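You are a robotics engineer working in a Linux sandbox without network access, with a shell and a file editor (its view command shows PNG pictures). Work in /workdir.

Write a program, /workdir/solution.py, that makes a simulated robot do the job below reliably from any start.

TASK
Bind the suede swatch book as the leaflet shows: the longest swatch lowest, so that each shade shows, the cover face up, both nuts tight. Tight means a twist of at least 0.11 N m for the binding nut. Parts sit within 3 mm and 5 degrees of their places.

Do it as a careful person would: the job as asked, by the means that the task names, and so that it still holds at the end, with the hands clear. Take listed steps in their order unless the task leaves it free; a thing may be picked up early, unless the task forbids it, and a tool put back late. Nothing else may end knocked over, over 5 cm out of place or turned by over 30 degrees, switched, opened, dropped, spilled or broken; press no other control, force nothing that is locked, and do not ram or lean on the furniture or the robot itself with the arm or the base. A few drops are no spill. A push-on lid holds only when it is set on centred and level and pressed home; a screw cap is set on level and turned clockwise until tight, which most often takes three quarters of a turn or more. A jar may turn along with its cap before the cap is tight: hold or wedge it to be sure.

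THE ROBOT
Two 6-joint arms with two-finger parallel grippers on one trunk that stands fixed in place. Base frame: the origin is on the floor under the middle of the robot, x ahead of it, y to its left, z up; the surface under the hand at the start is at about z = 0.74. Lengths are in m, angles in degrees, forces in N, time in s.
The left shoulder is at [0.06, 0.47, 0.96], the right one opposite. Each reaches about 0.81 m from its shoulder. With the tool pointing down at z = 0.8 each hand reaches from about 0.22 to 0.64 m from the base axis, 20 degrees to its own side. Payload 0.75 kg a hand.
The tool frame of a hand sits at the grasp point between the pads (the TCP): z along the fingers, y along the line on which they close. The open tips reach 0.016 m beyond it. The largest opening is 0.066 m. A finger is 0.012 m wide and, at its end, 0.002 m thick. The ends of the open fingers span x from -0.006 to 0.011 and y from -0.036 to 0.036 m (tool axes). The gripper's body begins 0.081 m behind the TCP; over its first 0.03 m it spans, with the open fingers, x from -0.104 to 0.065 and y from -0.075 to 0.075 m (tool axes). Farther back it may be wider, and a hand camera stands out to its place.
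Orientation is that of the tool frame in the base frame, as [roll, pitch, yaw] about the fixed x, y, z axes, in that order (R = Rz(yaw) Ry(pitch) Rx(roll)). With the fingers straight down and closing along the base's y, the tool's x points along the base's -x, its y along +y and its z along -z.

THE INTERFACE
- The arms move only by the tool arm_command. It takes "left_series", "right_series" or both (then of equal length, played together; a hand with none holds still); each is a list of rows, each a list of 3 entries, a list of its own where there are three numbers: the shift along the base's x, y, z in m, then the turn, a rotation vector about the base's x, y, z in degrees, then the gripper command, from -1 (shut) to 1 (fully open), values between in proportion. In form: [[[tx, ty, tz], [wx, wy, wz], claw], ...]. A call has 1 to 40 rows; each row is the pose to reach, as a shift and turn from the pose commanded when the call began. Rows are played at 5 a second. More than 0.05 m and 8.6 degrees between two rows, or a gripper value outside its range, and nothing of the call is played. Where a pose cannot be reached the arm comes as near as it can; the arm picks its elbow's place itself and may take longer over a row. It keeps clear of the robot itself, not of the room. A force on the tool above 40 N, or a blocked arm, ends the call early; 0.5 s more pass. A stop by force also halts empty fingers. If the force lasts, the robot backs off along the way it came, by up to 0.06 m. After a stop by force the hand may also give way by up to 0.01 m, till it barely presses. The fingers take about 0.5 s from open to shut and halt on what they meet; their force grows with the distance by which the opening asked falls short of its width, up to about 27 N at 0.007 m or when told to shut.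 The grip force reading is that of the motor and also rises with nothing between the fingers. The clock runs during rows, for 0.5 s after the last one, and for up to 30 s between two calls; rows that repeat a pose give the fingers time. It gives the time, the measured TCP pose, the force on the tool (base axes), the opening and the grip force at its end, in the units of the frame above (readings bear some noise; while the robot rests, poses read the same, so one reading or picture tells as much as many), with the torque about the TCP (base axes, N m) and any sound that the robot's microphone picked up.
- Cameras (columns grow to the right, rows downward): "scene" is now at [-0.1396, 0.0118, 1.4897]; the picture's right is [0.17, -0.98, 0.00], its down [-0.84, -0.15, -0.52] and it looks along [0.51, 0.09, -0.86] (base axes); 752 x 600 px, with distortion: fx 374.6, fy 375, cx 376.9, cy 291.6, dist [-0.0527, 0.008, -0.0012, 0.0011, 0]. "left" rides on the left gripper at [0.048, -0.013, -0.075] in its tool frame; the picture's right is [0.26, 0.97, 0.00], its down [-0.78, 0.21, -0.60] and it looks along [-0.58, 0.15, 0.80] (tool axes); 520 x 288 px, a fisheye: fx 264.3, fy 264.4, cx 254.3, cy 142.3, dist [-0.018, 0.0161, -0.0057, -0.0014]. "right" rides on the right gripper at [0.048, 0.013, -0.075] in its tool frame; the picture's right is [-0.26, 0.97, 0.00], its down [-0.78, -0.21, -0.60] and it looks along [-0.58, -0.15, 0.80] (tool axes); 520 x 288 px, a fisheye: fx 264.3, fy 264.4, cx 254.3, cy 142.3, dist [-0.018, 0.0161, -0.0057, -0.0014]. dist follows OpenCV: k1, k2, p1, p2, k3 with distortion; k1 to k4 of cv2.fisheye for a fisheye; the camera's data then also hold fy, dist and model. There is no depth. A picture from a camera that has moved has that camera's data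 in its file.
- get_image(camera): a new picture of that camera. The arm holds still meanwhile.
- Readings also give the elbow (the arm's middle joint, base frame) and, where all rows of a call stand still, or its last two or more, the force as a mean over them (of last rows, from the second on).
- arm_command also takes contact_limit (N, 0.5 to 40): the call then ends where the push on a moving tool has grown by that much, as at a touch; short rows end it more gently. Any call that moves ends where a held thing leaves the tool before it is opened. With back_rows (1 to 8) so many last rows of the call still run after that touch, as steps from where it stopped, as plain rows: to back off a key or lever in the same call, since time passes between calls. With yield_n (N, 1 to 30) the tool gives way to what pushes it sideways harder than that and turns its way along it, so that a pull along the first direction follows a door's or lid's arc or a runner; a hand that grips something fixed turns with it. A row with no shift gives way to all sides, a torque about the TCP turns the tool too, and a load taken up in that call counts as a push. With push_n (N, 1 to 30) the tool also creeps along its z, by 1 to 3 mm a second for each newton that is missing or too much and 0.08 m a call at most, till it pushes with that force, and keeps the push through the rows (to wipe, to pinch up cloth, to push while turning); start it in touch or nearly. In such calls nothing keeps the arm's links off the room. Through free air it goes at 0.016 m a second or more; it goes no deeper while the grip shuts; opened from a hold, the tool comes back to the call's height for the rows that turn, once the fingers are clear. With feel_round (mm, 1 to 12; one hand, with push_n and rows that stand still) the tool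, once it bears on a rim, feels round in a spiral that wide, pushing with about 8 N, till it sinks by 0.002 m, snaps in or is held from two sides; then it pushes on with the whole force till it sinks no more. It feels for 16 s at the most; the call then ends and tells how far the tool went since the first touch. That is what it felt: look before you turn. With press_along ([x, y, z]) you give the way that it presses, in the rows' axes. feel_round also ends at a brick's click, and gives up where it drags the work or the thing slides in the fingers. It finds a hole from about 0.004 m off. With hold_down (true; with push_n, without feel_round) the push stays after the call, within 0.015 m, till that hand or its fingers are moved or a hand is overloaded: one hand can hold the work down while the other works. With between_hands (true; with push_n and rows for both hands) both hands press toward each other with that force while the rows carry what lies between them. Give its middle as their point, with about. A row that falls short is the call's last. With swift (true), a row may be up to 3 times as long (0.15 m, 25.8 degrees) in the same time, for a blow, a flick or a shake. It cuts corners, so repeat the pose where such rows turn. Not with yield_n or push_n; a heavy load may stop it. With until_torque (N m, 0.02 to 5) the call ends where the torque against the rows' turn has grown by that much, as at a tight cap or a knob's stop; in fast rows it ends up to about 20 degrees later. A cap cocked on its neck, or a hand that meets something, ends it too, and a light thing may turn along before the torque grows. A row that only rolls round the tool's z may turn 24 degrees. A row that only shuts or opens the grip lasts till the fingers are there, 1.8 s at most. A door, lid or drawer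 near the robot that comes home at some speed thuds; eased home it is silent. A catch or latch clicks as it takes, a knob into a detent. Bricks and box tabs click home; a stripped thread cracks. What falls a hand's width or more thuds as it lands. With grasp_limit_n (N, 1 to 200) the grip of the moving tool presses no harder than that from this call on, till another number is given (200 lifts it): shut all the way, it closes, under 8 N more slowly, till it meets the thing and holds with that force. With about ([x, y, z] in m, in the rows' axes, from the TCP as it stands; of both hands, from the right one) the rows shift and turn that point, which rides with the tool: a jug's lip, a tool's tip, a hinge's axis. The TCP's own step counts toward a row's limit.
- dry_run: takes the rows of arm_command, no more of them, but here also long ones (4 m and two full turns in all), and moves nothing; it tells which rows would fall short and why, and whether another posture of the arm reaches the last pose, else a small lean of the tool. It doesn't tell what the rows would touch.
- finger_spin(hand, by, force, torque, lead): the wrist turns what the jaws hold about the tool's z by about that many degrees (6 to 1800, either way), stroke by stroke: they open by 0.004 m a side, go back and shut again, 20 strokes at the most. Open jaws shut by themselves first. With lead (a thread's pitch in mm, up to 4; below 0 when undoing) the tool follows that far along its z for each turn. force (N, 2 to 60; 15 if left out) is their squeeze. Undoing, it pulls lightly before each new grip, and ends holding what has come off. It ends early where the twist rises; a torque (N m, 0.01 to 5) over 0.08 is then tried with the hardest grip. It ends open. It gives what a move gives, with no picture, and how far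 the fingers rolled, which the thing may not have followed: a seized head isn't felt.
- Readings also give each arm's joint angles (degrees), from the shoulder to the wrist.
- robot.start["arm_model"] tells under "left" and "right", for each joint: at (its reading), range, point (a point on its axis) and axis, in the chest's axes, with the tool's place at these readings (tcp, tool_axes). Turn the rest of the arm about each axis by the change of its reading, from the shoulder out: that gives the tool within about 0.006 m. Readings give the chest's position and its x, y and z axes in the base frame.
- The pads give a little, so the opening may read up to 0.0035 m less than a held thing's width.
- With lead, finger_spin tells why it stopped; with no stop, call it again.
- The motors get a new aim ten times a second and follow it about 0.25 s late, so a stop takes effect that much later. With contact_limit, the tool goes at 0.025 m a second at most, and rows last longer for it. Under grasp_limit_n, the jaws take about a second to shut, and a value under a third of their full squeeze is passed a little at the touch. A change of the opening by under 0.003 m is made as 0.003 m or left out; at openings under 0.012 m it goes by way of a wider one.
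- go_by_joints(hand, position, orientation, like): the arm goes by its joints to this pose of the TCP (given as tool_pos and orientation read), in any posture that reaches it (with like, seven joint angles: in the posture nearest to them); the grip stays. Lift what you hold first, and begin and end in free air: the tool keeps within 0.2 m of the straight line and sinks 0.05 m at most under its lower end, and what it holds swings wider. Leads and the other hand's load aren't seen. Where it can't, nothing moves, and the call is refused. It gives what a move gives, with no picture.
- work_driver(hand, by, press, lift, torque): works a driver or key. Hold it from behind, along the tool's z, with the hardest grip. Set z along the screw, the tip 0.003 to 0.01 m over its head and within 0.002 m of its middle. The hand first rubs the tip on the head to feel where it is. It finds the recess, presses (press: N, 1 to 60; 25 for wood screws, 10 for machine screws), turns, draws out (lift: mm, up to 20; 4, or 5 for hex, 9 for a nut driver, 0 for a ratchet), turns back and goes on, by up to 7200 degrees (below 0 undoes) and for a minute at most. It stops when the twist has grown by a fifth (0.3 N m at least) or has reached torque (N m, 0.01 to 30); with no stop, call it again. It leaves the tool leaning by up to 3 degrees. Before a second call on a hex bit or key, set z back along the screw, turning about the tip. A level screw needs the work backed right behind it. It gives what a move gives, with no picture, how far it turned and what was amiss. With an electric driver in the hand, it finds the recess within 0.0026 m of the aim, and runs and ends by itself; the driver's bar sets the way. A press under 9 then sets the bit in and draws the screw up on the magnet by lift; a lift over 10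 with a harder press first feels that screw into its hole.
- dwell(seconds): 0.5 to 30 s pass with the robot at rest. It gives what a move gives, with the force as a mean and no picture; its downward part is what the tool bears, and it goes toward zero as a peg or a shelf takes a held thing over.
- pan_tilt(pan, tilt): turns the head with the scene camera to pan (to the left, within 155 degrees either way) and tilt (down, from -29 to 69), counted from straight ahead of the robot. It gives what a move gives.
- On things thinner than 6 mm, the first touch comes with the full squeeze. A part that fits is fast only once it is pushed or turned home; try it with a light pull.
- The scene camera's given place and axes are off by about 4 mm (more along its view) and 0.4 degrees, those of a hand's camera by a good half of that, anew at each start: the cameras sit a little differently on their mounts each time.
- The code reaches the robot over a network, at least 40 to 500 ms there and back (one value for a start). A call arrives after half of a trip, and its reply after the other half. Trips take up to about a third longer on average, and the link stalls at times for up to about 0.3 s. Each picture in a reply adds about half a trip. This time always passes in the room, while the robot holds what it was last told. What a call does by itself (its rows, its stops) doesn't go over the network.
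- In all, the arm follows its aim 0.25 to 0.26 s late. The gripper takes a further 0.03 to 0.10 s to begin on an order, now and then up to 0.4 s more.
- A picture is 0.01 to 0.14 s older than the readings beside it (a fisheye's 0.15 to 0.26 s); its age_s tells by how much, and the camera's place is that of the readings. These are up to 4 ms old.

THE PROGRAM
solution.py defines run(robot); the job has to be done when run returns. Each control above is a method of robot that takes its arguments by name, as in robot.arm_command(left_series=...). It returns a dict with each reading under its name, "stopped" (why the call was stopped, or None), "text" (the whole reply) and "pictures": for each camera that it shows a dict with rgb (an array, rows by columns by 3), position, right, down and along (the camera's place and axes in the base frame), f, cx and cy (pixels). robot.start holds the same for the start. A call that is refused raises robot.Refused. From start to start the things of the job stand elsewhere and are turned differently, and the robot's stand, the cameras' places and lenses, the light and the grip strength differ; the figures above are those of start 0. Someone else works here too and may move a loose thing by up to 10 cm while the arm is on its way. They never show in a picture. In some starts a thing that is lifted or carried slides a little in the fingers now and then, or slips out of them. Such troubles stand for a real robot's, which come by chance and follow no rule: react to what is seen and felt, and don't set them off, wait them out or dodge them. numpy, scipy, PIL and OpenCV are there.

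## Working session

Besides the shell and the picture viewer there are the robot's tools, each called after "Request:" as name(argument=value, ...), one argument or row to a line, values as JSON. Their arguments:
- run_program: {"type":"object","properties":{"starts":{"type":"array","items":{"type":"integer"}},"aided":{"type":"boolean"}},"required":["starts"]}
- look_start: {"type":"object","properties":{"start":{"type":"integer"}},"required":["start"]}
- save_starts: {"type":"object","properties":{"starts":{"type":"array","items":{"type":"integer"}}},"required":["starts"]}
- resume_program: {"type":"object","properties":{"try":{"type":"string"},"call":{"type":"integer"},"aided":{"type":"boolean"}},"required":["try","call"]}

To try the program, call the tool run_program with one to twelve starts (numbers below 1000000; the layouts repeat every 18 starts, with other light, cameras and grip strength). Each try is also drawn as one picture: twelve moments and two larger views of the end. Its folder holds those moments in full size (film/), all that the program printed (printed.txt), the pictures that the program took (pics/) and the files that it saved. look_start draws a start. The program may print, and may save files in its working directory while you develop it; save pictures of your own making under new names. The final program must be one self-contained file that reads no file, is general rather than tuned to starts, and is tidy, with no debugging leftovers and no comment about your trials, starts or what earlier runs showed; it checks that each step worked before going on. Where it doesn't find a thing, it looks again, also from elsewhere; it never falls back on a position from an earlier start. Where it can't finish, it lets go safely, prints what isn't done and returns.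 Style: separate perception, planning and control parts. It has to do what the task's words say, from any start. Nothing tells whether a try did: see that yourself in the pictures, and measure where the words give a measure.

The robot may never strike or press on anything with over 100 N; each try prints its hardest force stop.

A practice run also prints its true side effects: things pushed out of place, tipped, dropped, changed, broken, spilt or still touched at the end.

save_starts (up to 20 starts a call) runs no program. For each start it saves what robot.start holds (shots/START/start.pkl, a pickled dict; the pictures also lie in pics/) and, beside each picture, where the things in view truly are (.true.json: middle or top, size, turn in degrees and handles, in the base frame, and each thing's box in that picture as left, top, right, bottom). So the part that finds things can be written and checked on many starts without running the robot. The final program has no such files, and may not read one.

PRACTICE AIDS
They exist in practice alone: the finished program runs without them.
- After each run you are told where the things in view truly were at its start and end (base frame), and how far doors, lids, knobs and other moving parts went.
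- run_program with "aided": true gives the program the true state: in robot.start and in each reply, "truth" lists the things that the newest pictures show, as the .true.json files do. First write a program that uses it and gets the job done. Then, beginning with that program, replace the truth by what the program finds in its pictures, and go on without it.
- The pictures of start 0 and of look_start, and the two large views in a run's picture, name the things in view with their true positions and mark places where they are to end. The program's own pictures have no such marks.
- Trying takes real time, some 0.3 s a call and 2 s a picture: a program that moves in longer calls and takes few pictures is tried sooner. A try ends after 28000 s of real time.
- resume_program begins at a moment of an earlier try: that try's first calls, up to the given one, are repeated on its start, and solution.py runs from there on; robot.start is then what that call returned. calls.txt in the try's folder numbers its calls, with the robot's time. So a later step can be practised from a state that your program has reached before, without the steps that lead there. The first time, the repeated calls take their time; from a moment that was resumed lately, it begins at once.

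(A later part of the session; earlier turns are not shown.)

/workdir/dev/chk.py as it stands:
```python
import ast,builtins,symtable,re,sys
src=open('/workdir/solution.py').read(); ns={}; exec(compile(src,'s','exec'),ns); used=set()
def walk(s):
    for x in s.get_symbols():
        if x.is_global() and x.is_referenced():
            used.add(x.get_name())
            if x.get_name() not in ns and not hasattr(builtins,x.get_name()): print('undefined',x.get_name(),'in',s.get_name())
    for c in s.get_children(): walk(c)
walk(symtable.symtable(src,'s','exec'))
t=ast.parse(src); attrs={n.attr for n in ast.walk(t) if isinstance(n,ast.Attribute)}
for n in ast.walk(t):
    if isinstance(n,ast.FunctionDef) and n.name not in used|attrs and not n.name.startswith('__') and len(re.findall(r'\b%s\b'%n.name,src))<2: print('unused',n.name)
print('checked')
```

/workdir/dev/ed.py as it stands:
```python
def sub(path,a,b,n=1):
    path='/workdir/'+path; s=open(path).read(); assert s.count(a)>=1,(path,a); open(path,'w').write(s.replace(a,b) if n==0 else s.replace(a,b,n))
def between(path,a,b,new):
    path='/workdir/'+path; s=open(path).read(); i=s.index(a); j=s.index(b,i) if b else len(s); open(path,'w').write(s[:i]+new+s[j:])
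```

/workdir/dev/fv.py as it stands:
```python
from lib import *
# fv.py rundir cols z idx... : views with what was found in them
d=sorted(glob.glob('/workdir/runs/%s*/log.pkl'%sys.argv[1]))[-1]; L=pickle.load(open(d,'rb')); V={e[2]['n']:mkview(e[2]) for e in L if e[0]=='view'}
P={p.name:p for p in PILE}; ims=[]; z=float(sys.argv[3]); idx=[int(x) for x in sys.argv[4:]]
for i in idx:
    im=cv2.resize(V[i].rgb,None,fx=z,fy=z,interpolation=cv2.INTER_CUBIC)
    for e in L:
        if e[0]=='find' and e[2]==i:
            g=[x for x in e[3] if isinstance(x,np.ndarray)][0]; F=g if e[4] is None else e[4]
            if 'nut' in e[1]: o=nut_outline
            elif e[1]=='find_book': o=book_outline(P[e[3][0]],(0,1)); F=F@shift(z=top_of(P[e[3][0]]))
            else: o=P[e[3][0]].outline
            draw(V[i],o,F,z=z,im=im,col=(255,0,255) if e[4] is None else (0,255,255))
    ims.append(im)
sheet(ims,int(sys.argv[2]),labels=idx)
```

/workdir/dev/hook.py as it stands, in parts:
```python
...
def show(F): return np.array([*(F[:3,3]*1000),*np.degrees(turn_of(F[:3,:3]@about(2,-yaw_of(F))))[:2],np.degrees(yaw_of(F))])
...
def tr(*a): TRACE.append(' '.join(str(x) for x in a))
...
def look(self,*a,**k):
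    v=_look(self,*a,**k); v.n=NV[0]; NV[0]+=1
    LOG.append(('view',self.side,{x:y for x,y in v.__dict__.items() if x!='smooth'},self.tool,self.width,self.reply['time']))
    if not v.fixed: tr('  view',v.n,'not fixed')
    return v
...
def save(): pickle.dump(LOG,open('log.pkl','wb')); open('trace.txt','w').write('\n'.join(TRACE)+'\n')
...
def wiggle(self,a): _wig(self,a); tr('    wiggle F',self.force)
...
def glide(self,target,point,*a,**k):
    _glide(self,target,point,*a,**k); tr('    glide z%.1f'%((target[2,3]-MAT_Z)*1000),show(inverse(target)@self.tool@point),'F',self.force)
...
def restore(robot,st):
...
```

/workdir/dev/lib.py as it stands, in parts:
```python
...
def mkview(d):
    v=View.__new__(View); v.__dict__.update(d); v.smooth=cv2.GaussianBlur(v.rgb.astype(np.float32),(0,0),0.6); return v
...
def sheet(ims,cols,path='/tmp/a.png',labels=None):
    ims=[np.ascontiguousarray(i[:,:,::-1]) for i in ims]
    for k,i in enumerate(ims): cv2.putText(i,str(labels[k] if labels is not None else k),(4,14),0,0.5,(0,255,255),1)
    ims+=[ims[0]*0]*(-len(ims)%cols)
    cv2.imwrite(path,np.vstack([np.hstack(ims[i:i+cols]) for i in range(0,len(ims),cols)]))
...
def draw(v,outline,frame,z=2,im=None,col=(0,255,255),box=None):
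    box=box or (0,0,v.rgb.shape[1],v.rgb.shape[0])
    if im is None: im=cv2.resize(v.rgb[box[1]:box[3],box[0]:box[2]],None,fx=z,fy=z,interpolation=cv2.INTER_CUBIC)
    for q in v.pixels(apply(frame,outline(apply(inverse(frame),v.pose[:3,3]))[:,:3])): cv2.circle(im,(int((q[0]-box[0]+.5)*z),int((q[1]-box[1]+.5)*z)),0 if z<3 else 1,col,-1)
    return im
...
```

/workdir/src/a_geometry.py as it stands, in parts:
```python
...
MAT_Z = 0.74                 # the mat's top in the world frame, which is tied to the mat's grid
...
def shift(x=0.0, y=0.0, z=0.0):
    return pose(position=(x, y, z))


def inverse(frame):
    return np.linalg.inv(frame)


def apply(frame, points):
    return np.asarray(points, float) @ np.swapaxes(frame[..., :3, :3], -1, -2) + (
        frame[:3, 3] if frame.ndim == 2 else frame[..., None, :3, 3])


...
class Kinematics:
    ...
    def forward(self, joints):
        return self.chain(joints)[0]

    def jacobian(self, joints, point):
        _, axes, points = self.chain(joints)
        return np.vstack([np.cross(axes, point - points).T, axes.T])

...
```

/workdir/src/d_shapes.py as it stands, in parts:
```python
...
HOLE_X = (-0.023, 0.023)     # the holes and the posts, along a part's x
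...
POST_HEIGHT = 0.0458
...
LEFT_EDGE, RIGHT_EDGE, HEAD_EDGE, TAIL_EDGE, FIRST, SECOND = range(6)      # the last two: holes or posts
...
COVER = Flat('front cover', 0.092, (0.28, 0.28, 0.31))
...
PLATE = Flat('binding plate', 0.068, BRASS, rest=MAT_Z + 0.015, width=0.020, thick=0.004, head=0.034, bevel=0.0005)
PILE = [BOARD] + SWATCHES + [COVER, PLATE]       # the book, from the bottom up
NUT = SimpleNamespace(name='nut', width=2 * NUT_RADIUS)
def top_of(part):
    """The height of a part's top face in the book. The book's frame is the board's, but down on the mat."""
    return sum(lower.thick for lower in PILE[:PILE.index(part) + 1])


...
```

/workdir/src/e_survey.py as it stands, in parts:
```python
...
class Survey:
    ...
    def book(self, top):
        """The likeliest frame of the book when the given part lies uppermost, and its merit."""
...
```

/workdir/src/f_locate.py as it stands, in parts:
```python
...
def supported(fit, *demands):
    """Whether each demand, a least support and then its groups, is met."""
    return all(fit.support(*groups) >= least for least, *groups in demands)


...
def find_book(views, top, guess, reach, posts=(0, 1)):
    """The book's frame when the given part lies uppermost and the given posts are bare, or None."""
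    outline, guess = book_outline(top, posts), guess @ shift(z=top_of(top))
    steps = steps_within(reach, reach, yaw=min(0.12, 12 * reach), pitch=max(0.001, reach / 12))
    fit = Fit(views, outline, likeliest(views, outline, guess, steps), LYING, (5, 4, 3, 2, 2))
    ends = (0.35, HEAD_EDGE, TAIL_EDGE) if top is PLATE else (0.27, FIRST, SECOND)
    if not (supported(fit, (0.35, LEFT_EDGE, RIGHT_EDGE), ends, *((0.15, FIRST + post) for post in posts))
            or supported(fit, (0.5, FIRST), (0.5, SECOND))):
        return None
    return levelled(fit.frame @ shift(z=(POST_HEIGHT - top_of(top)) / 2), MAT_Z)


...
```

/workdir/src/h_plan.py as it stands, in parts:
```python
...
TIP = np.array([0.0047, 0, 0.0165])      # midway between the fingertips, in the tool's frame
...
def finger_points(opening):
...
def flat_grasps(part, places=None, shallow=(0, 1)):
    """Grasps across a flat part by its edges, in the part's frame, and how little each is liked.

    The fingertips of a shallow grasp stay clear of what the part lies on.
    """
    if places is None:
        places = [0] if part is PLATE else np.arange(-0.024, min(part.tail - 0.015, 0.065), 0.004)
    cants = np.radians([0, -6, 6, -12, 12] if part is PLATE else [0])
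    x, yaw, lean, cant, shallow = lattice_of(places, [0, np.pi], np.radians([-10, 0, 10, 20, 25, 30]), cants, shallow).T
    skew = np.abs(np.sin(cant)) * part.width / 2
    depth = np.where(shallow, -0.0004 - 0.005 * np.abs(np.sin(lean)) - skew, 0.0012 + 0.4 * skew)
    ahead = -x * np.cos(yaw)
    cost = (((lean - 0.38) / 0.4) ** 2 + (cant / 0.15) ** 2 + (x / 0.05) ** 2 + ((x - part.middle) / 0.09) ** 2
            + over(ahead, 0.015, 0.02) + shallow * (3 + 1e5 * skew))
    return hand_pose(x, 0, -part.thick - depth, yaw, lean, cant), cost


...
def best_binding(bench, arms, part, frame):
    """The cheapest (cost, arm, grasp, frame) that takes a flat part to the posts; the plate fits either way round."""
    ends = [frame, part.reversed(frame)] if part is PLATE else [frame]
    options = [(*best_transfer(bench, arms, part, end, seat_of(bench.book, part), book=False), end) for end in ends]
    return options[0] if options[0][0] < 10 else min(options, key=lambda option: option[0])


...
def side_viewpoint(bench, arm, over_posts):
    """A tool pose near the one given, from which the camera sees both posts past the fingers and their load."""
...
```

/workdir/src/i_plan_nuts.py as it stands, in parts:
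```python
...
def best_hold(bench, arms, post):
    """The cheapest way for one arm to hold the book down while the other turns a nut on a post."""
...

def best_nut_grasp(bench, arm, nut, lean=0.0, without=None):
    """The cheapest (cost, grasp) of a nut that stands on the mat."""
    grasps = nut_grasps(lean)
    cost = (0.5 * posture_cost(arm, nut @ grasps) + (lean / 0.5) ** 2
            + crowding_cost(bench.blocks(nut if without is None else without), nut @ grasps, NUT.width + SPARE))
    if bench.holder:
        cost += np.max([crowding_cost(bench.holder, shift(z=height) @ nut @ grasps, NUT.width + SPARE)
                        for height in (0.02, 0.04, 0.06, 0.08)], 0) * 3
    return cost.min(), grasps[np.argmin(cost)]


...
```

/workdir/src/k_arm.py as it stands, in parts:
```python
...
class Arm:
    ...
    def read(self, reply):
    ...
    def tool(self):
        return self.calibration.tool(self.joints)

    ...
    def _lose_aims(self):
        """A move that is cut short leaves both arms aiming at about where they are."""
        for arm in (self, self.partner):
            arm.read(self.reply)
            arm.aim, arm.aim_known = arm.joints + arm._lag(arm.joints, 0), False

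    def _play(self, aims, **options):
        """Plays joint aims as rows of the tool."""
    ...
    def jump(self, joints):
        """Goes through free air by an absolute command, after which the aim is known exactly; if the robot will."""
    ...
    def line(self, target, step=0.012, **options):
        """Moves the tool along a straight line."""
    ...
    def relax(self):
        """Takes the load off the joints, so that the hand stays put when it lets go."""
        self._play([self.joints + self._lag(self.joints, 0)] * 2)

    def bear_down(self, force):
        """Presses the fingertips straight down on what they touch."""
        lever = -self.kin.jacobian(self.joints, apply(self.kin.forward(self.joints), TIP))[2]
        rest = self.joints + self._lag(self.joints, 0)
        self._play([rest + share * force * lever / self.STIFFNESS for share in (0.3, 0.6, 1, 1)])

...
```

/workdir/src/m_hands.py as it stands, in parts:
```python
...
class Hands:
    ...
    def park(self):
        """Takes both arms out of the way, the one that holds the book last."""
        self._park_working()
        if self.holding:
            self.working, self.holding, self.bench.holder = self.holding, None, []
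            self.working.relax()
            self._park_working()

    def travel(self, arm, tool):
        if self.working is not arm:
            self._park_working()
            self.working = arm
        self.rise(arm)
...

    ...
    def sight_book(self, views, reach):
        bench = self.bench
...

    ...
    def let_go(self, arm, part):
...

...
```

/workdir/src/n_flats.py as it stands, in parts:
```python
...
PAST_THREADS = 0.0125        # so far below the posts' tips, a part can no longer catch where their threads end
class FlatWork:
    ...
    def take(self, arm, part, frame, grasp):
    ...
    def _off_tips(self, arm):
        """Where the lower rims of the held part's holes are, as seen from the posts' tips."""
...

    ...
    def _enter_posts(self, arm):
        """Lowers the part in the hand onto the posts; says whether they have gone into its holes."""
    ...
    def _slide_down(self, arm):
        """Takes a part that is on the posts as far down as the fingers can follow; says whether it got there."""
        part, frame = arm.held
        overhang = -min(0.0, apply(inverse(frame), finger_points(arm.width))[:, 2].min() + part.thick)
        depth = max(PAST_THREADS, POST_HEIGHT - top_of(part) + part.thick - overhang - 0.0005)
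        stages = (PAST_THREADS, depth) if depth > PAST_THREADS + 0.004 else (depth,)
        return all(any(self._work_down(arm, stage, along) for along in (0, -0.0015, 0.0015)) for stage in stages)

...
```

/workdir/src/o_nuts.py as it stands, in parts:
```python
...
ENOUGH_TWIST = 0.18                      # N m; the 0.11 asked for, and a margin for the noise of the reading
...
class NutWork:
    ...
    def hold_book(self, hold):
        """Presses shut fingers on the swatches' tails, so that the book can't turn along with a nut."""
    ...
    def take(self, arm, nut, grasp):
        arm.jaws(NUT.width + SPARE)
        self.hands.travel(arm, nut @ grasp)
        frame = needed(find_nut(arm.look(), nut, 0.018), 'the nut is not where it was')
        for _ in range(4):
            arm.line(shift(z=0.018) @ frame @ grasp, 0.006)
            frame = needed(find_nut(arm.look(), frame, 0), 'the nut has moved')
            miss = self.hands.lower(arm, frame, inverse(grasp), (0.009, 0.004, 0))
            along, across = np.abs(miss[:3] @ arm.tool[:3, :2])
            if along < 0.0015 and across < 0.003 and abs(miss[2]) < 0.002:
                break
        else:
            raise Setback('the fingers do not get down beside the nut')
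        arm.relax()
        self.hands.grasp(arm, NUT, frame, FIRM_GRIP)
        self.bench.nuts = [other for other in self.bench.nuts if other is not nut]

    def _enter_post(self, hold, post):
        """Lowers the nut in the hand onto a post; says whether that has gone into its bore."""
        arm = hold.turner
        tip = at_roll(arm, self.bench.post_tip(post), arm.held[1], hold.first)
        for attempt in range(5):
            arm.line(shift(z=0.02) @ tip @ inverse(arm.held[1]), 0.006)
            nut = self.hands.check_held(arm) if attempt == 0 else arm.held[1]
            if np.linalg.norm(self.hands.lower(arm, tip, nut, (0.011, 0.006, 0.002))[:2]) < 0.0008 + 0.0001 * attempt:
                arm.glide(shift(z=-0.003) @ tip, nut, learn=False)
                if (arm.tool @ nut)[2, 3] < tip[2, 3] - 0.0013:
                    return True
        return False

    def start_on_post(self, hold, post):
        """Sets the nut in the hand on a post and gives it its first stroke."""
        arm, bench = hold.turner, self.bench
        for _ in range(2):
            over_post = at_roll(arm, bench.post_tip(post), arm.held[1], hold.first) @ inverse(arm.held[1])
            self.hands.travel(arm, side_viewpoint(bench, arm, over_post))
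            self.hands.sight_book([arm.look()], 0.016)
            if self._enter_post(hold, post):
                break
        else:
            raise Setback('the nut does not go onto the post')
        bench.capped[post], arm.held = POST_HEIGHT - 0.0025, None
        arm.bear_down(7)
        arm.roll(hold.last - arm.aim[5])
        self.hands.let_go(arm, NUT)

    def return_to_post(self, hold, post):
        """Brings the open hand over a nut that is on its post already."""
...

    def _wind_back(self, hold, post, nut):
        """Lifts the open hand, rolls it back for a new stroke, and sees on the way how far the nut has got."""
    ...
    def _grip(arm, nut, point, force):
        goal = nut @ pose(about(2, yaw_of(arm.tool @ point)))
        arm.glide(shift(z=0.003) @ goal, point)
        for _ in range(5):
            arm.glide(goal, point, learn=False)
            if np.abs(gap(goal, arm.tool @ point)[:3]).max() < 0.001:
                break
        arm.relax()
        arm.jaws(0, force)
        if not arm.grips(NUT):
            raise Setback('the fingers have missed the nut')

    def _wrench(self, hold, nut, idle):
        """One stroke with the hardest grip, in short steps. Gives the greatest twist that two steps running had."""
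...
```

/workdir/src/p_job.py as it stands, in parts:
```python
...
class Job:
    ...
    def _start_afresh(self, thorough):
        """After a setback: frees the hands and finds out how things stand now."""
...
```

```bash
cd /workdir && cat dev/x15.py dev/mkr.sh; for r in 052_start5 052_start2 052_start1; do grep -n "_bindbinding" runs/$r/trace.txt; done; grep -n " 686\.[0-9]\| 685\.[0-9]" runs/052_start5/calls.txt | cut -c1-150; ls runs/052_start5 | head -30; python - <<'EOF'
import re,glob
for f in sorted(glob.glob('/workdir/runs/05*/trace.txt')):
    L=open(f).read().split('\n'); name=None; out=[]
    for i,l in enumerate(L):
        if l.startswith('====='): name=l.split()[1][5:]; 
        if l.startswith(' -> _enter_posts True') and name!='binding':
            m=re.findall(r'-?\d+\.\d',L[i+2].split('[')[1]); w=sum('wiggle' in x for x in L[i+3:i+5])
            out.append('%s %s w%d %s'%(name[:3],m[2],w,next(x for x in L[i+3:] if '-> _work' in x).split()[-1][0]))
    print(f[-20:-10],' | '.join(out))
EOF
```

```text
def run(robot):
    job=restore(robot,STATE); b,H=job.bench,job.hands
    for a in job.arms: a.read(robot.start)
    job._start_afresh(); part=SWATCHES[1]
    cost,arm,grasp,frame=best_binding(b,job.arms,part,b.loose[part]); job.flats.take(arm,part,frame,grasp)
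    holes=lattice_of(HOLE_X,[0],[-part.thick]); rng=np.random.default_rng(1)
    def offs(): return (apply(inverse(b.book)@arm.tool@arm.held[1],holes)-lattice_of(HOLE_X,[0],[POST_HEIGHT]))*1000
    def say(tag):
        t={x['name']:x for x in arm.reply['truth']}; o=offs(); r=t[part.name]
        return '%s(%.1f %.1f/%.1f z%.1f F%.0f T%d,%d)'%(tag,o[:,0].mean(),*o[:,1],o[:,2].max(),arm.force[2],r['centre'][2]*1000-787.5,r.get('tilt',0))
    def wiggle(amp): arm._play([arm.aim+[0,0,0,0,0,np.radians(a)] for a in (amp,amp,-amp,-amp,amp,amp,-amp,-amp,0,0)])
    try:
      for k in range(22):
        over=b.book@shift(z=POST_HEIGHT+part.thick)@inverse(arm.held[1])
        H.travel(arm,side_viewpoint(b,arm,over)); old=b.book; H.sight_book([arm.look()],0.012); line=['moved %s'%show(inverse(old)@b.book)[[0,1,5]]]
        tips=b.book@shift(z=POST_HEIGHT+part.thick); arm.line(shift(z=0.02)@tips@inverse(arm.held[1]),0.008); frame=H.check_held(arm)
        if tilt_of(arm.tool@frame)>np.radians(2): arm.line(shift(z=0.02)@tips@inverse(frame),0.005)
        H.lower(arm,tips,frame,(0.011,0.006,0.003)); line.append(say('at'))
        for depth,ok in ((0.005,-2.5),(0.013,-9.5)):
            arm.glide(shift(z=-depth)@tips,frame,learn=False); line.append(say('go'))
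            for amp in (2,3):
                if offs()[:,2].max()>ok: wiggle(amp); line.append(say('wig'))
            if offs()[:,2].max()>ok: break
        print(*line)
        arm.glide(shift(z=0.012)@tips,frame,0.002,learn=False)
    except Setback as e: print(e)
    save()
#!/bin/sh
# mkr.sh STATE.pkl xN.py
cd /workdir; (cat src/[a-y]_*.py dev/hook.py; echo "import base64; STATE=pickle.loads(base64.b64decode('$(base64 -w0 $1)'))"; cat $2) > solution.py
330:===== _bindbinding t=686.1
266:===== _bindbinding t=527.4
300:===== _bindbinding t=684.8
371:371 686.1 s arm_command
372:372 686.2 s get_image
af148.pkl
af870.pkl
calls.txt
film
film.png
log.pkl
pics
printed.txt
solution.py
st_bindbeige.pkl
st_bindbinding.pkl
st_bindblue.pkl
st_bindbrown.pkl
st_bindfront.pkl
st_bindgreen.pkl
st_bindgrey.pkl
st_bindorange.pkl
st_bindred.pkl
st_fasten0.pkl
st_fasten1.pkl
trace.txt
052_start0 bro 2.0 w1 T | red 0.8 w0 T | ora 4.9 w1 T | bei 0.4 w0 T | gre 0.5 w0 T | blu -0.9 w0 T | gre 0.7 w0 T | fro 0.4 w0 T
052_start1 bro 0.1 w0 T | red 2.8 w1 T | ora 5.4 w2 F | bei 1.1 w0 T | gre 1.3 w0 T | blu 1.5 w0 T | gre 1.6 w0 T | fro 0.4 w0 T
052_start2 bro 0.2 w0 T | red 4.4 w1 T | ora -1.1 w0 T | bei 0.1 w0 T | gre 4.5 w2 F | blu 0.8 w0 T | gre 0.8 w0 T | fro 0.7 w0 T
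052_start5 bro 0.5 w0 T | red -1.3 w0 T | ora 4.4 w1 T | bei 5.0 w1 T | gre 1.8 w0 F | blu 1.5 w0 T | gre 0.4 w0 T | fro 4.6 w2 T
```

```bash
cd /workdir && cat > dev/x16.py <<'EOF'
def run(robot):
    job=restore(robot,STATE); b,H,W=job.bench,job.hands,job.flats
    for a in job.arms: a.read(robot.start)
    part=PLATE; cost,arm,grasp,frame=best_binding(b,job.arms,part,b.loose[part]); W.take(arm,part,frame,grasp)
    def say(tag):
        o=W._off_tips(arm)*1000; return '%s(%.1f %.1f z%.1f)'%(tag,*o.mean(0))
    def go(depth): arm.glide(b.book@shift(0,0,POST_HEIGHT+part.thick-depth),arm.held[1],0.002,learn=False)
    def rub(forces):
        sl=arm.kin.jacobian(arm.joints,apply(arm.kin.forward(arm.joints),TIP))[:3]
        arm._play([arm.aim+f@sl/arm.STIFFNESS for f in forces]+[arm.aim]*2)
    def raster(ft,fr):
        r=arm.tool[:3,3]-arm.kin.shoulder; r[2]=0; r/=np.linalg.norm(r); t=np.cross([0,0,1],r)
        rub([t*ft*np.sin(k*np.pi/3+.5)+r*fr*(k/17.5-1) for k in range(36)])
    def feel():
        arm.relax(); arm.read(robot.arm_command(**{arm.side+'_series':[[[0,0,0],[0,0,0],arm.claw]]*2},push_n=6,feel_round=2,press_along=[0,0,-1])); tr(arm.reply['text'][:400]); arm._lose_aims()
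    S={'F':lambda:(arm.bear_down(8),arm.wiggle(np.radians(2))),'G':lambda:(arm.bear_down(13),arm.wiggle(np.radians(3))),'H':lambda:arm.wiggle(np.radians(2)),
       'B':lambda:raster(2.5,3),'D':feel}
    try:
      n=0
      for k in range(40):
        over=b.book@shift(z=POST_HEIGHT+part.thick)@inverse(arm.held[1])
        H.travel(arm,side_viewpoint(b,arm,over)); old=b.book; H.sight_book([arm.look()],0.016); line=['moved %s'%show(inverse(old)@b.book)[[0,1,5]]]
        ok=W._enter_posts(arm); line.append(say('in%d'%ok))
        if ok:
            go(0.0095); line.append(say('go'))
            if W._off_tips(arm)[:,2].mean()>-0.0078:
                key='FGHBD'[n%5]; n+=1; S[key](); line.append(say(key)); go(0.0125); line.append(say('go')+('PASS' if W._off_tips(arm)[:,2].mean()<-0.009 else 'fail'))
        print(*line)
        arm.relax(); go(-0.012)
    except Setback as e: print(e)
    save()
EOF
dev/mkr.sh runs/052_start5/st_bindbinding.pkl dev/x16.py; python dev/chk.py
```

```text
unused sg
unused doubt
checked
```

Request:
resume_program(
  try="052_start5",
  call=372,
  aided=true,
)

```text
start 5: the program ran to its end; ended at 1994 s after 690 calls; force stops 0; side effects: sb plate is still touched; picture: runs/053_start5/film.png
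truly, at the start (base frame, m): back board middle [0.355, 0.082, 0.763], turned -57.0 degrees; brown swatch middle [0.451, -0.132, 0.758], turned -88.0 degrees; red swatch middle [0.382, 0.383, 0.758], turned -119.0 degrees; orange swatch middle [0.301, -0.137, 0.758], turned -88.0 degrees; beige swatch middle [0.513, 0.31, 0.758], turned -119.0 degrees; green swatch middle [0.317, 0.42, 0.758], turned -119.0 degrees; blue swatch middle [0.526, -0.129, 0.758], turned -88.0 degrees; grey swatch middle [0.448, 0.347, 0.758], turned -119.0 degrees; front cover middle [0.376, -0.135, 0.758], turned -88.0 degrees; binding plate middle [0.541, 0.065, 0.757], turned -85.0 degrees; binding nut middle [0.345, 0.205, 0.746], turned 68.0 degrees; binding nut middle [0.478, 0.029, 0.746], turned -33.0 degrees; swatch rack middle [0.413, -0.133, 0.748], turned -88.0 degrees; plate rest middle [0.541, 0.065, 0.747], turned -85.0 degrees; swatch rack middle [0.415, 0.365, 0.748], turned -119.0 degrees
truly, at the end (base frame, m): back board middle [0.355, 0.027, 0.763], turned -117.0 degrees; brown swatch middle [0.356, 0.028, 0.748], turned -117.0 degrees; red swatch middle [0.358, 0.034, 0.751], turned -118.0 degrees; orange swatch middle [0.361, 0.039, 0.754], turned -118.0 degrees; beige swatch middle [0.364, 0.044, 0.758], turned -118.0 degrees; green swatch middle [0.367, 0.049, 0.761], turned -118.0 degrees; blue swatch middle [0.369, 0.055, 0.765], turned -118.0 degrees; grey swatch middle [0.373, 0.06, 0.768], turned -118.0 degrees; front cover middle [0.375, 0.065, 0.772], turned -119.0 degrees; binding plate middle [0.381, 0.076, 0.799], turned -118.0 degrees; binding nut middle [0.345, 0.205, 0.746], turned 68.0 degrees; binding nut middle [0.478, 0.029, 0.746],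 turned -33.0 degrees; plate rest middle [0.541, 0.065, 0.747], turned -85.0 degrees; swatch rack middle [0.413, -0.133, 0.748], turned -88.0 degrees; swatch book leaflet middle [0.672, 0.102, 0.885], turned -88.0 degrees; swatch rack middle [0.415, 0.365, 0.748], turned -119.0 degrees
5 z-7.6) G(-3.7 -0.9 z-10.6) go(-2.1 0.5 z-10.4)PASS
moved [-1.7  1.0 -0.8] in1(-0.5 0.8 z-4.2) go(0.3 1.3 z-5.6) H(1.3 1.1 z-8.4) go(1.3 1.4 z-8.6)fail
moved [ 1.7  1.7 -1.6] in1(-0.7 2.0 z-3.7) go(0.6 2.0 z-6.8) B(11.1 0.9 z-7.0) go(9.2 0.8 z-8.9)fail
moved [3.2 0.1 0.6] in1(0.1 1.5 z-4.8) go(0.7 1.0 z-5.7) D(1.6 2.7 z-8.1) go(1.3 3.4 z-8.5)fail
moved [-3.0 -0.5  0.7] in1(-0.5 0.4 z-5.5) go(0.2 0.5 z-7.7) F(-0.7 -0.3 z-7.7) go(-0.5 0.7 z-7.8)fail
moved [-0.0  0.4 -1.0] in1(-0.7 -0.3 z-4.6) go(-0.6 -0.1 z-7.9)
moved [-0.1  0.3  0.0] in1(-0.6 1.2 z-4.7) go(0.3 1.2 z-5.7) G(-3.6 -1.5 z-8.5) go(-2.6 0.3 z-8.2)fail
moved [-1.2  0.9 -1.4] in1(-0.9 0.6 z-7.0) go(-0.4 1.3 z-7.3) H(0.5 1.1 z-9.1) go(0.6 1.4 z-9.2)PASS
moved [ 1.0  1.6 -1.2] in0(-0.5 1.6 z-6.2)
moved [-0.1  1.9 -1.0] in0(0.5 4.2 z1.2)
moved [0.5 0.2 0.2] in1(-0.8 -0.1 z-6.1) go(-0.5 0.4 z-7.2) B(8.2 2.2 z-6.9) go(5.3 0.9 z-7.2)fail
moved [5.1 1.0 0.3] in0(-0.2 0.4 z-4.2)
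moved [-0.5 -0.6  0.6] in1(-0.1 0.8 z-5.2) go(0.2 0.5 z-7.1) D(0.6 2.2 z-7.2) go(0.9 2.1 z-7.3)fail
moved [ -2.0 -12.3   2.1] in1(-0.9 1.9 z-3.6) go(-0.0 1.6 z-6.1) F(-0.7 0.4 z-6.6) go(-0.7 1.4 z-6.8)fail
moved [-0.1  1.4 -0.8] in1(-0.8 -1.1 z-5.9) go(0.0 -0.8 z-6.7) G(-3.4 -4.3 z-7.3) go(0.1 0.8 z-7.2)fail
moved [ 1.0  0.9 -0.2] in1(-1.2 1.7 z-4.0) go(-0.3 0.9 z-6.3) H(0.3 1.2 z-6.1) go(0.4 1.5 z-6.4)fail
moved [-0.1  1.5 -0.1] in1(-0.4 0.3 z-3.8) go(0.6 0.6 z-5.5) B(9.8 2.7 z-5.4) go(7.0 1.7 z-5.6)fail
moved [5.2 1.9 0.3] in1(-0.2 0.6 z-4.0) go(0.4 0.2 z-5.8) D(1.0 1.5 z-5.4) go(1.8 2.7 z-5.7)fail
moved [ 0.6 -0.4  0.8] in1(-0.3 0.3 z-5.3) go(0.5 0.5 z-6.0) F(-0.6 -1.5 z-6.3) go(0.3 0.9 z-6.4)fail
moved [-0.5  1.8 -0.3] in1(-0.5 -0.7 z-4.7) go(0.3 -0.3 z-5.6) G(-2.5 -4.1 z-6.3) go(0.3 1.6 z-6.3)fail
moved [-0.1  1.3  0.2] in1(-0.8 0.2 z-4.8) go(-0.3 0.1 z-6.4) H(0.5 0.4 z-6.1) go(0.4 0.5 z-6.1)fail
moved [ 0.2  0.4 -0.5] in1(0.1 0.2 z-5.3) go(0.6 0.2 z-5.8) B(9.0 1.6 z-5.9) go(7.2 0.8 z-6.4)fail
moved [ 3.7 -0.1  0.3] in1(-0.2 0.6 z-5.1) go(-0.1 0.8 z-6.0) D(1.7 5.2 z-6.0) go(1.9 5.2 z-6.2)fail
moved [-0.6 -5.6  0.2] in1(0.0 1.3 z-3.4) go(0.7 1.4 z-5.2) F(-0.1 0.1 z-5.0) go(0.6 2.8 z-5.2)fail
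moved [ 0.4  3.2 -0.1] in1(-0.1 0.4 z-4.7) go(0.5 1.1 z-5.2) G(-1.3 -2.7 z-5.9) go(0.6 1.5 z-5.8)fail
moved [0.5 1.7 0.1] in0(0.9 5.2 z2.4)
moved [ 0.2  0.9 -0.2] in1(-0.3 0.6 z-5.2) go(0.5 0.5 z-6.2) H(0.8 1.3 z-5.9) go(1.0 1.5 z-6.0)fail
moved [ 2.0  1.9 -0.7] in1(-0.4 0.8 z-4.6) go(0.3 1.1 z-5.9) B(10.1 0.7 z-5.4) go(5.1 1.4 z-6.6)fail
```

```bash
cd /workdir/dev && cat > t58.py <<'EOF'
from lib import *
for d in sorted(glob.glob('/workdir/runs/052*/log.pkl')):
    L=pickle.load(open(d,'rb')); V={e[2]['n']:e for e in L if e[0]=='view'}; out=[]
    for e in L:
        if e[0]=='find' and e[1]=='find_held' and e[3][0]=='binding plate' and e[4] is not None:
            tool,w=V[e[2]][3],V[e[2]][4]; under=(e[4][2,3]-0.004-MAT_Z-POST_HEIGHT)*1000
            low=(apply(tool,finger_points(w))[:,2].min()-MAT_Z-top_of(COVER))*1000
            if -20<under<0 and low>-5: out.append('v%d %.1f/%.1f'%(e[2],under,low))
    print(d[-14:-8],' '.join(out))
EOF
python t58.py; python fv.py 052_start5 2 1 108 110 2>&1 | tail -1
```

```text
start0 v102 -4.9/4.9 v103 -9.8/0.1
start1 v98 -5.0/1.0 v99 -5.4/0.3 v100 -5.8/0.4 v101 -5.5/0.4 v104 -6.5/0.8 v105 -6.7/0.4 v106 -6.7/0.5 v107 -6.7/0.5 v110 -5.1/0.9 v111 -5.6/0.5 v112 -5.9/0.5 v113 -5.5/0.6 v116 -4.3/1.7 v117 -4.9/0.6 v118 -6.1/0.6 v119 -5.0/0.6 v131 -3.8/8.9 v132 -10.8/1.6
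start2 v92 -5.4/2.1 v93 -6.9/0.5 v94 -7.1/0.4 v95 -7.1/0.4 v98 -4.6/2.5 v99 -6.5/0.5 v100 -6.8/0.4 v101 -6.5/0.4 v104 -5.0/2.2 v105 -6.4/0.4 v106 -6.9/0.4 v107 -6.9/0.5 v110 -5.9/1.1 v111 -6.5/0.4 v112 -6.7/0.5 v113 -7.5/0.6 v114 -12.5/-4.4 v125 -3.8/4.2 v128 -4.8/4.5 v129 -5.8/1.1 v130 -5.1/-0.3 v131 -4.9/-0.3 v134 -5.5/-0.8 v135 -5.8/-0.8 v136 -5.7/-0.9 v137 -5.2/-0.9 v140 -3.2/0.9 v141 -5.2/-0.9 v142 -5.1/-1.0 v143 -5.1/-1.0 v158 -5.8/7.3 v159 -9.8/2.6 v160 -11.8/1.2
start5 v107 -4.4/0.7 v108 -4.9/0.4 v109 -5.0/0.4 v110 -5.2/0.4 v113 -4.2/1.0 v114 -4.9/0.4 v115 -5.1/0.3 v116 -5.2/0.3 v119 -4.3/0.8 v120 -4.7/0.4 v121 -4.8/0.3 v122 -4.8/0.4 v125 -4.8/0.8 v126 -4.7/0.4 v127 -5.0/0.4 v128 -5.1/0.4 v140 -2.6/8.1 v143 -6.1/5.9 v144 -10.8/1.6
```

```bash
cd /workdir/dev && cat > t59.py <<'EOF'
from lib import *
L=pickle.load(open(sys.argv[1] if '/' in sys.argv[1] else '/workdir/runs/%s/log.pkl'%sys.argv[1],'rb')); V={e[2]['n']:e for e in L if e[0]=='view'}; P={p.name:p for p in PILE}
ims=[];lab=[]
for n in map(int,sys.argv[2:]):
    v=mkview(V[n][2]); im=v.rgb.copy(); t=V[n][3]
    for e in L:
        if e[0]=='find' and e[2]==n:
            g=[x for x in e[3] if isinstance(x,np.ndarray)][0]; p=P.get(e[3][0]) if isinstance(e[3][0],str) else None
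            for F,c in ((g,(255,0,0)),(e[4],(0,255,0))):
                if F is not None:
                    if e[1]=='find_book': F=F@shift(z=top_of(p))
                    im=draw(v,p.outline if p else nut_outline,F,1,im,c)
    if t is not None: print(n,V[n][1],'tip',apply(t,TIP),'z axis',t[:3,2],'fixed',v.fixed)
    ims.append(cv2.resize(im,(520,288))); lab.append(n)
sheet(ims,min(3,len(ims)),labels=lab)
EOF
python t59.py 052_start0 127 128 132 136 140 144
```

```text
127 left tip [ 0.58  0.02  0.82] z axis [ 0.44 -0.25 -0.86] fixed True
128 left tip [ 0.58  0.02  0.77] z axis [ 0.43 -0.25 -0.86] fixed True
132 right tip [ 0.56 -0.03  0.81] z axis [ 0.62  0.17 -0.77] fixed False
136 left tip [ 0.57 -0.03  0.82] z axis [ 0.56 -0.32 -0.77] fixed False
140 left tip [ 0.56 -0.03  0.82] z axis [ 0.46 -0.46 -0.76] fixed False
144 right tip [ 0.56 -0.03  0.82] z axis [ 0.43  0.24 -0.87] fixed True
```

View /tmp/a.png

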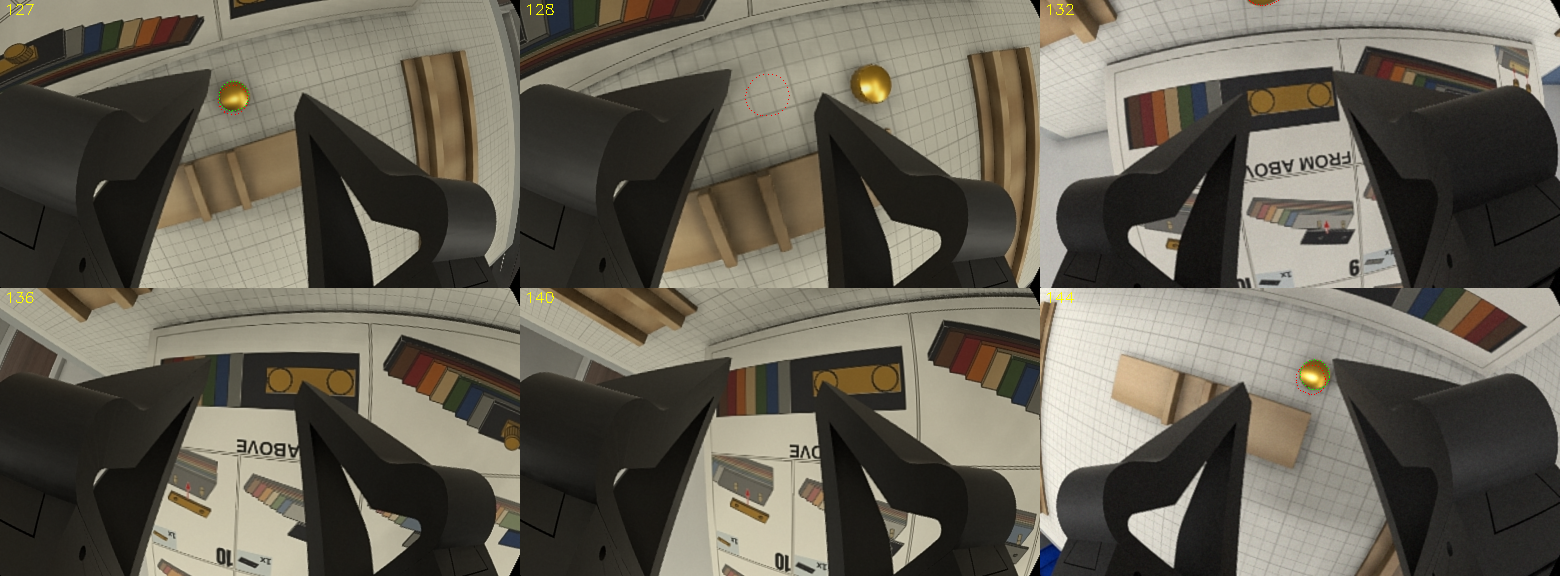

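```bash
cd /workdir/dev && python - <<'EOF'
from ed import *
sub('src/n_flats.py','''        depth = max(PAST_THREADS, POST_HEIGHT - top_of(part) + part.thick - overhang - 0.0005)
''','''        depth = POST_HEIGHT - top_of(part) + part.thick - overhang - 0.0005
        if part is not PLATE:        # the fingers can pass beside the pile
            depth = max(depth, PAST_THREADS)
''')
sub('src/h_plan.py','''            + over(ahead, 0.015, 0.02) + shallow * (3 + 1e5 * skew))''','''            + over(ahead, 0.015, 0.02) + shallow * (3 + 1e5 * skew) + over(skew, 0, 0.001))''')
sub('src/i_plan_nuts.py','''(lean / 0.5) ** 2
''','''(lean / 0.5) ** 2 + over(-lean, 0.2, 0.2)
''')
sub('src/i_plan_nuts.py','def best_nut_grasp(','''def nut_viewpoint(tool):
    """A hand that leans toward its camera has to back off from a grasp to see what it's going to take."""
    return tool @ shift(z=-0.09) if tool[2, 0] < -0.1 else tool


def best_nut_grasp(''')
sub('src/o_nuts.py','self.hands.travel(arm, nut @ grasp)','self.hands.travel(arm, nut_viewpoint(nut @ grasp))')
EOF
cd ../runs; grep -B14 -A9 "SETBACK the orange" 052_start0/trace.txt | cut -c1-150; for r in 052*; do echo $r $(grep -- "-> _enter_post \|-> _wrench" $r/trace.txt | awk '{printf "%s ", substr($3,1,5)}'); done; awk '/^_enter_post$/{p=1} p{print} /-> _enter_post /{p=0}' 052_start0/trace.txt | cut -c1-100 | sed -n '1,200p' | grep -v "z56\|z51" | head -50
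```

```text
    glide z43.8 [ 0.5 -0.8 -1.9  0.0 -0.5  0.1] F [-2.6 -6.5  2.4]
  find_held v39 orange swatch [ 0.1  0.1  0.0 -0.1  0.1 -0.0] 0.88 0.93 nan 0.94 nan 0.37
 -> _work_down True
 -> _enter_posts True
_work_down right t=339 stretch 0.532
    glide z36.8 [-1.2 -0.5  4.9 -0.4  0.4 -0.1] F [ -5.6 -10.9   8.6]
    wiggle F [1.1 0.0 2.1]
  find_held v40 orange swatch [ 0.3  0.1  0.2 -0.1  0.5 -0.0] 0.85 0.92 nan 0.93 nan 0.43
 -> _work_down True
_work_down right t=345 stretch 0.532
    glide z19.5 [-0.4 -0.5  0.5 -0.5  0.6 -0.1] F [-0.9 -3.8  3.1]
  find_held v41 orange swatch [-0.6  0.1 -0.0  0.5 -0.3  0.1] 0.83 0.87 nan 0.89 nan 0.60
 -> _work_down True
  find_book v42 orange swatch NONE 0.86 0.81 nan 0.85 nan 0.63
  SETBACK the orange swatch is not seen in the book
 ! put_on_posts Setback('the orange swatch is not seen in the book')
##### afresh t=355.6 back 316 44 763 y-90 t0; brown 315 47 748 y-90 t0; red 316 52 751 y-90 t0; orange 315 59 755 y-90 t0; beige 554 343 758 y-84 t0; 
  survey v43 red 0.11 nuts 0.78 orange 0.58 beige 0.76 green 0.77 blue 0.73 grey 0.68 front 0.75 binding 0.92
  survey v44 red 0.13 orange 0.58
  survey v45 red 0.19 orange 0.60
  survey v46 red 0.19
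  survey v47 red 0.19
  survey v48 red 0.19
  survey v49 red 0.19
052_start0 True 0.195 False True 0.069 0.244
052_start1 True 0.05 0.185 True 0.055 0.185
052_start2 True 0.06 0.185 True 0.075 0.18
052_start5 True 0.045 0.175 0.185 True 0.045 0.219
_enter_post
  find_nut v110  [-0.0 -0.0  0.0  0.0 -0.0 -0.0] 0.95 0.67 nan nan nan nan
    glide z47.8 [ 0.1 -0.2  0.1  0.5 -0.9  0.0] F [-1.6  1.8  1.8]
    glide z42.8 [-0.4  0.1  1.1  0.5 -0.8 -0.0] F [-1.2  1.8  4.2]
 -> _enter_post True
_enter_post
  find_nut v153  [-0.0 -0.1  0.1 -0.0  0.0 -0.0] 0.69 0.75 nan nan nan nan
    glide z47.8 [ 0.0 -0.2  0.3  0.6  0.5 -0.0] F [-2.1  3.1  1.4]
    glide z42.8 [ 1.3 -1.4  2.1  0.4  0.3 -0.1] F [-0.9  0.5  2.3]
    glide z47.8 [-1.5  0.7 -1.1  0.6  0.7  0.1] F [-4.1  5.4  0.8]
    glide z47.8 [-0.7  0.5 -1.0  1.0  0.8 -0.1] F [-3.8  5.1  1.8]
    glide z42.8 [-0.5  0.3  3.5  1.0  0.8 -0.1] F [-4.2  7.5  4.4]
    glide z47.8 [-0.3 -0.3  0.9  0.6  0.5  0.0] F [-1.7  2.3  1.9]
    glide z42.8 [-0.1 -0.6  3.2  0.6  0.4 -0.1] F [-3.7  5.6  4.3]
    glide z47.8 [-1.5  1.8 -1.1  1.1  1.0 -0.0] F [-4.2  5.9  0.8]
 -> _enter_post False
_enter_post
  find_nut v155  [-0.3  1.4  0.1 -0.0  0.0 -0.0] 0.76 0.70 nan nan nan nan
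    glide z47.8 [ 0.4  0.1 -0.2  0.2  0.6 -0.1] F [-2.2  2.5  1.7]
    glide z42.8 [ 0.7 -0.1  1.2  0.2  0.6 -0.1] F [-1.4  2.3  2.9]
 -> _enter_post True
```

```bash
cd /workdir/dev && python - <<'EOF'
from ed import *
sub('src/f_locate.py','''            or supported(fit, (0.5, FIRST), (0.5, SECOND))):''','''            or supported(fit, (0.5, LEFT_EDGE, RIGHT_EDGE), (0.5, HEAD_EDGE, TAIL_EDGE), (0.4, FIRST, SECOND))
            or supported(fit, (0.5, FIRST), (0.5, SECOND))):''')
sub('src/o_nuts.py','''                arm.glide(shift(z=-0.003) @ tip, nut, learn=False)
                if (arm.tool @ nut)[2, 3] < tip[2, 3] - 0.0013:
                    return True
        return False
''','''                break
        arm.glide(shift(z=-0.003) @ tip, nut, learn=False)
        return (arm.tool @ nut)[2, 3] < tip[2, 3] - 0.0013
''')
sub('src/o_nuts.py','''        for _ in range(2):
            over_post''','''        for _ in range(5):
            over_post''')
EOF
cat > x17.py <<'EOF'
def run(robot):
    global ENOUGH_TWIST
    job=restore(robot,STATE); b,H,N=job.bench,job.hands,job.nuts
    for a in job.arms: a.read(robot.start)
    job.arms[0]._lose_aims()
    for a in job.arms: a.claw=1.0; a.jump(a.joints)
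    b.nuts=[]; job.tight=set()
    try:
        job._start_afresh(thorough=False); print(b.capped)
        for post,limit in ((0,0.17),(1,0.8)):
            hold=best_hold(b,job.arms,post); N.hold_book(hold); N.return_to_post(hold,post); ENOUGH_TWIST=limit
            nut=shift(*(b.book@shift(HOLE_X[post],0,b.capped[post]))[:3,3])
            for k in range(1+post):
                nut=N._wind_back(hold,post,nut); print(N._wrench(hold,nut,[])); H.let_go(hold.turner,NUT)
            H.park()
    except Setback as e: print(e)
    save()
EOF
cd ..; dev/mkr.sh runs/052_start1/st_fasten1.pkl dev/x17.py; python dev/chk.py; tail -1 runs/052_start1/calls.txt; awk '/===== _fasten0/,/===== _fasten1/' runs/052_start1/trace.txt | grep -B32 "> _wrench 0.18" | grep roll | cut -c1-80
```

```text
unused sg
unused doubt
checked
1027 1999.4 s arm_command
    roll -10 to -158 Tz 0.08 Fz 1 w 17.8 g33 [71, 45]
    roll 128 to -30 Tz -0.09 Fz -3 w 34.7 g0 [71, 45]
    roll 180 to 150 Tz -0.10 Fz -1 w 34.7 g0 [71, 45]
    roll -3 to 147 Tz 0.04 Fz -1 w 34.7 g0 [71, 45]
    roll -3 to 144 Tz 0.08 Fz -2 w 34.7 g0 [71, 45]
    roll -3 to 141 Tz -0.02 Fz -2 w 34.7 g0 [71, 45]
    roll -10 to 131 Tz 0.10 Fz 0 w 18.7 g34 [71, 35]
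    roll -5 to 127 Tz 0.12 Fz 1 w 18.7 g33 [70, 30]
    roll -5 to 122 Tz 0.06 Fz -0 w 18.7 g33 [71, 25]
    roll -10 to 112 Tz 0.11 Fz 0 w 18.7 g33 [71, 15]
    roll -5 to 107 Tz 0.15 Fz -1 w 18.7 g33 [71, 10]
    roll -5 to 102 Tz 0.11 Fz 1 w 18.7 g33 [70, 5]
    roll -5 to 96 Tz 0.13 Fz 0 w 18.7 g33 [71, 0]
    roll -5 to 91 Tz 0.16 Fz -0 w 18.7 g34 [70, -5]
    roll -5 to 87 Tz 0.17 Fz 0 w 18.7 g32 [70, -10]
    roll -5 to 82 Tz 0.14 Fz 1 w 18.7 g33 [70, -15]
    roll -5 to 76 Tz 0.15 Fz 1 w 18.7 g33 [70, -20]
    roll -5 to 71 Tz 0.14 Fz 0 w 18.7 g33 [70, -25]
    roll -5 to 67 Tz 0.21 Fz 0 w 18.7 g33 [70, -30]
    roll -5 to 62 Tz 0.23 Fz -0 w 18.7 g33 [70, -35]
    roll -5 to 57 Tz 0.21 Fz 0 w 18.7 g33 [70, -40]
    roll -5 to 52 Tz 0.25 Fz 0 w 18.7 g33 [70, -45]
```

Request:
resume_program(
  try="052_start1",
  call=1027,
  aided=true,
)

```text
start 1: the program ran to its end; ended at 2242 s after 127 calls; force stops 0; side effects: sb brown is still touched; picture: runs/054_start1/film.png
truly, at the start (base frame, m): back board middle [0.446, 0.062, 0.763], turned 76.0 degrees; brown swatch middle [0.466, -0.187, 0.758], turned -89.0 degrees; red swatch middle [0.379, 0.259, 0.758], turned -95.0 degrees; orange swatch middle [0.316, -0.19, 0.758], turned -89.0 degrees; beige swatch middle [0.528, 0.246, 0.758], turned -95.0 degrees; green swatch middle [0.304, 0.266, 0.758], turned -95.0 degrees; blue swatch middle [0.541, -0.186, 0.758], turned -89.0 degrees; grey swatch middle [0.454, 0.253, 0.758], turned -95.0 degrees; front cover middle [0.391, -0.189, 0.758], turned -89.0 degrees; binding plate middle [0.528, 0.016, 0.757], turned -88.0 degrees; binding nut middle [0.301, -0.067, 0.746], turned -86.0 degrees; binding nut middle [0.327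, 0.046, 0.746], turned -24.0 degrees; swatch rack middle [0.428, -0.188, 0.748], turned -89.0 degrees; swatch rack middle [0.416, 0.256, 0.748], turned -95.0 degrees; plate rest middle [0.528, 0.016, 0.747], turned -88.0 degrees; swatch book leaflet middle [0.67, 0.042, 0.885], turned -93.0 degrees
truly, at the end (base frame, m): back board middle [0.38, 0.027, 0.763], turned -98.0 degrees; brown swatch middle [0.381, 0.028, 0.747], turned -97.0 degrees; red swatch middle [0.383, 0.035, 0.751], turned -97.0 degrees; orange swatch middle [0.383, 0.041, 0.754], turned -97.0 degrees; beige swatch middle [0.383, 0.047, 0.758], turned -98.0 degrees; green swatch middle [0.384, 0.053, 0.761], turned -98.0 degrees; blue swatch middle [0.385, 0.059, 0.765], turned -98.0 degrees; grey swatch middle [0.386, 0.064, 0.768], turned -98.0 degrees; front cover middle [0.387, 0.07, 0.772], turned -99.0 degrees; binding plate middle [0.388, 0.079, 0.775], turned 82.0 degrees; binding nut middle [0.384, 0.057, 0.783], turned 149.0 degrees; binding nut middle [0.391, 0.102, 0.784], turned -33.0 degrees; swatch rack middle [0.428, -0.188, 0.748], turned -89.0 degrees; plate rest middle [0.528, 0.016, 0.747], turned -88.0 degrees; swatch rack middle [0.416, 0.256, 0.748], turned -95.0 degrees; swatch book leaflet middle [0.67, 0.042, 0.885], turned -93.0 degrees
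  at t=2001.7
{0: np.float64(0.03783399613737748), 1: np.float64(0.03869094142825091)}
0.25
0.395
the left arm did not finish its move: stopped in row 2 (left hand): the held thing left the tool; the commanded pose is now the measured one
```

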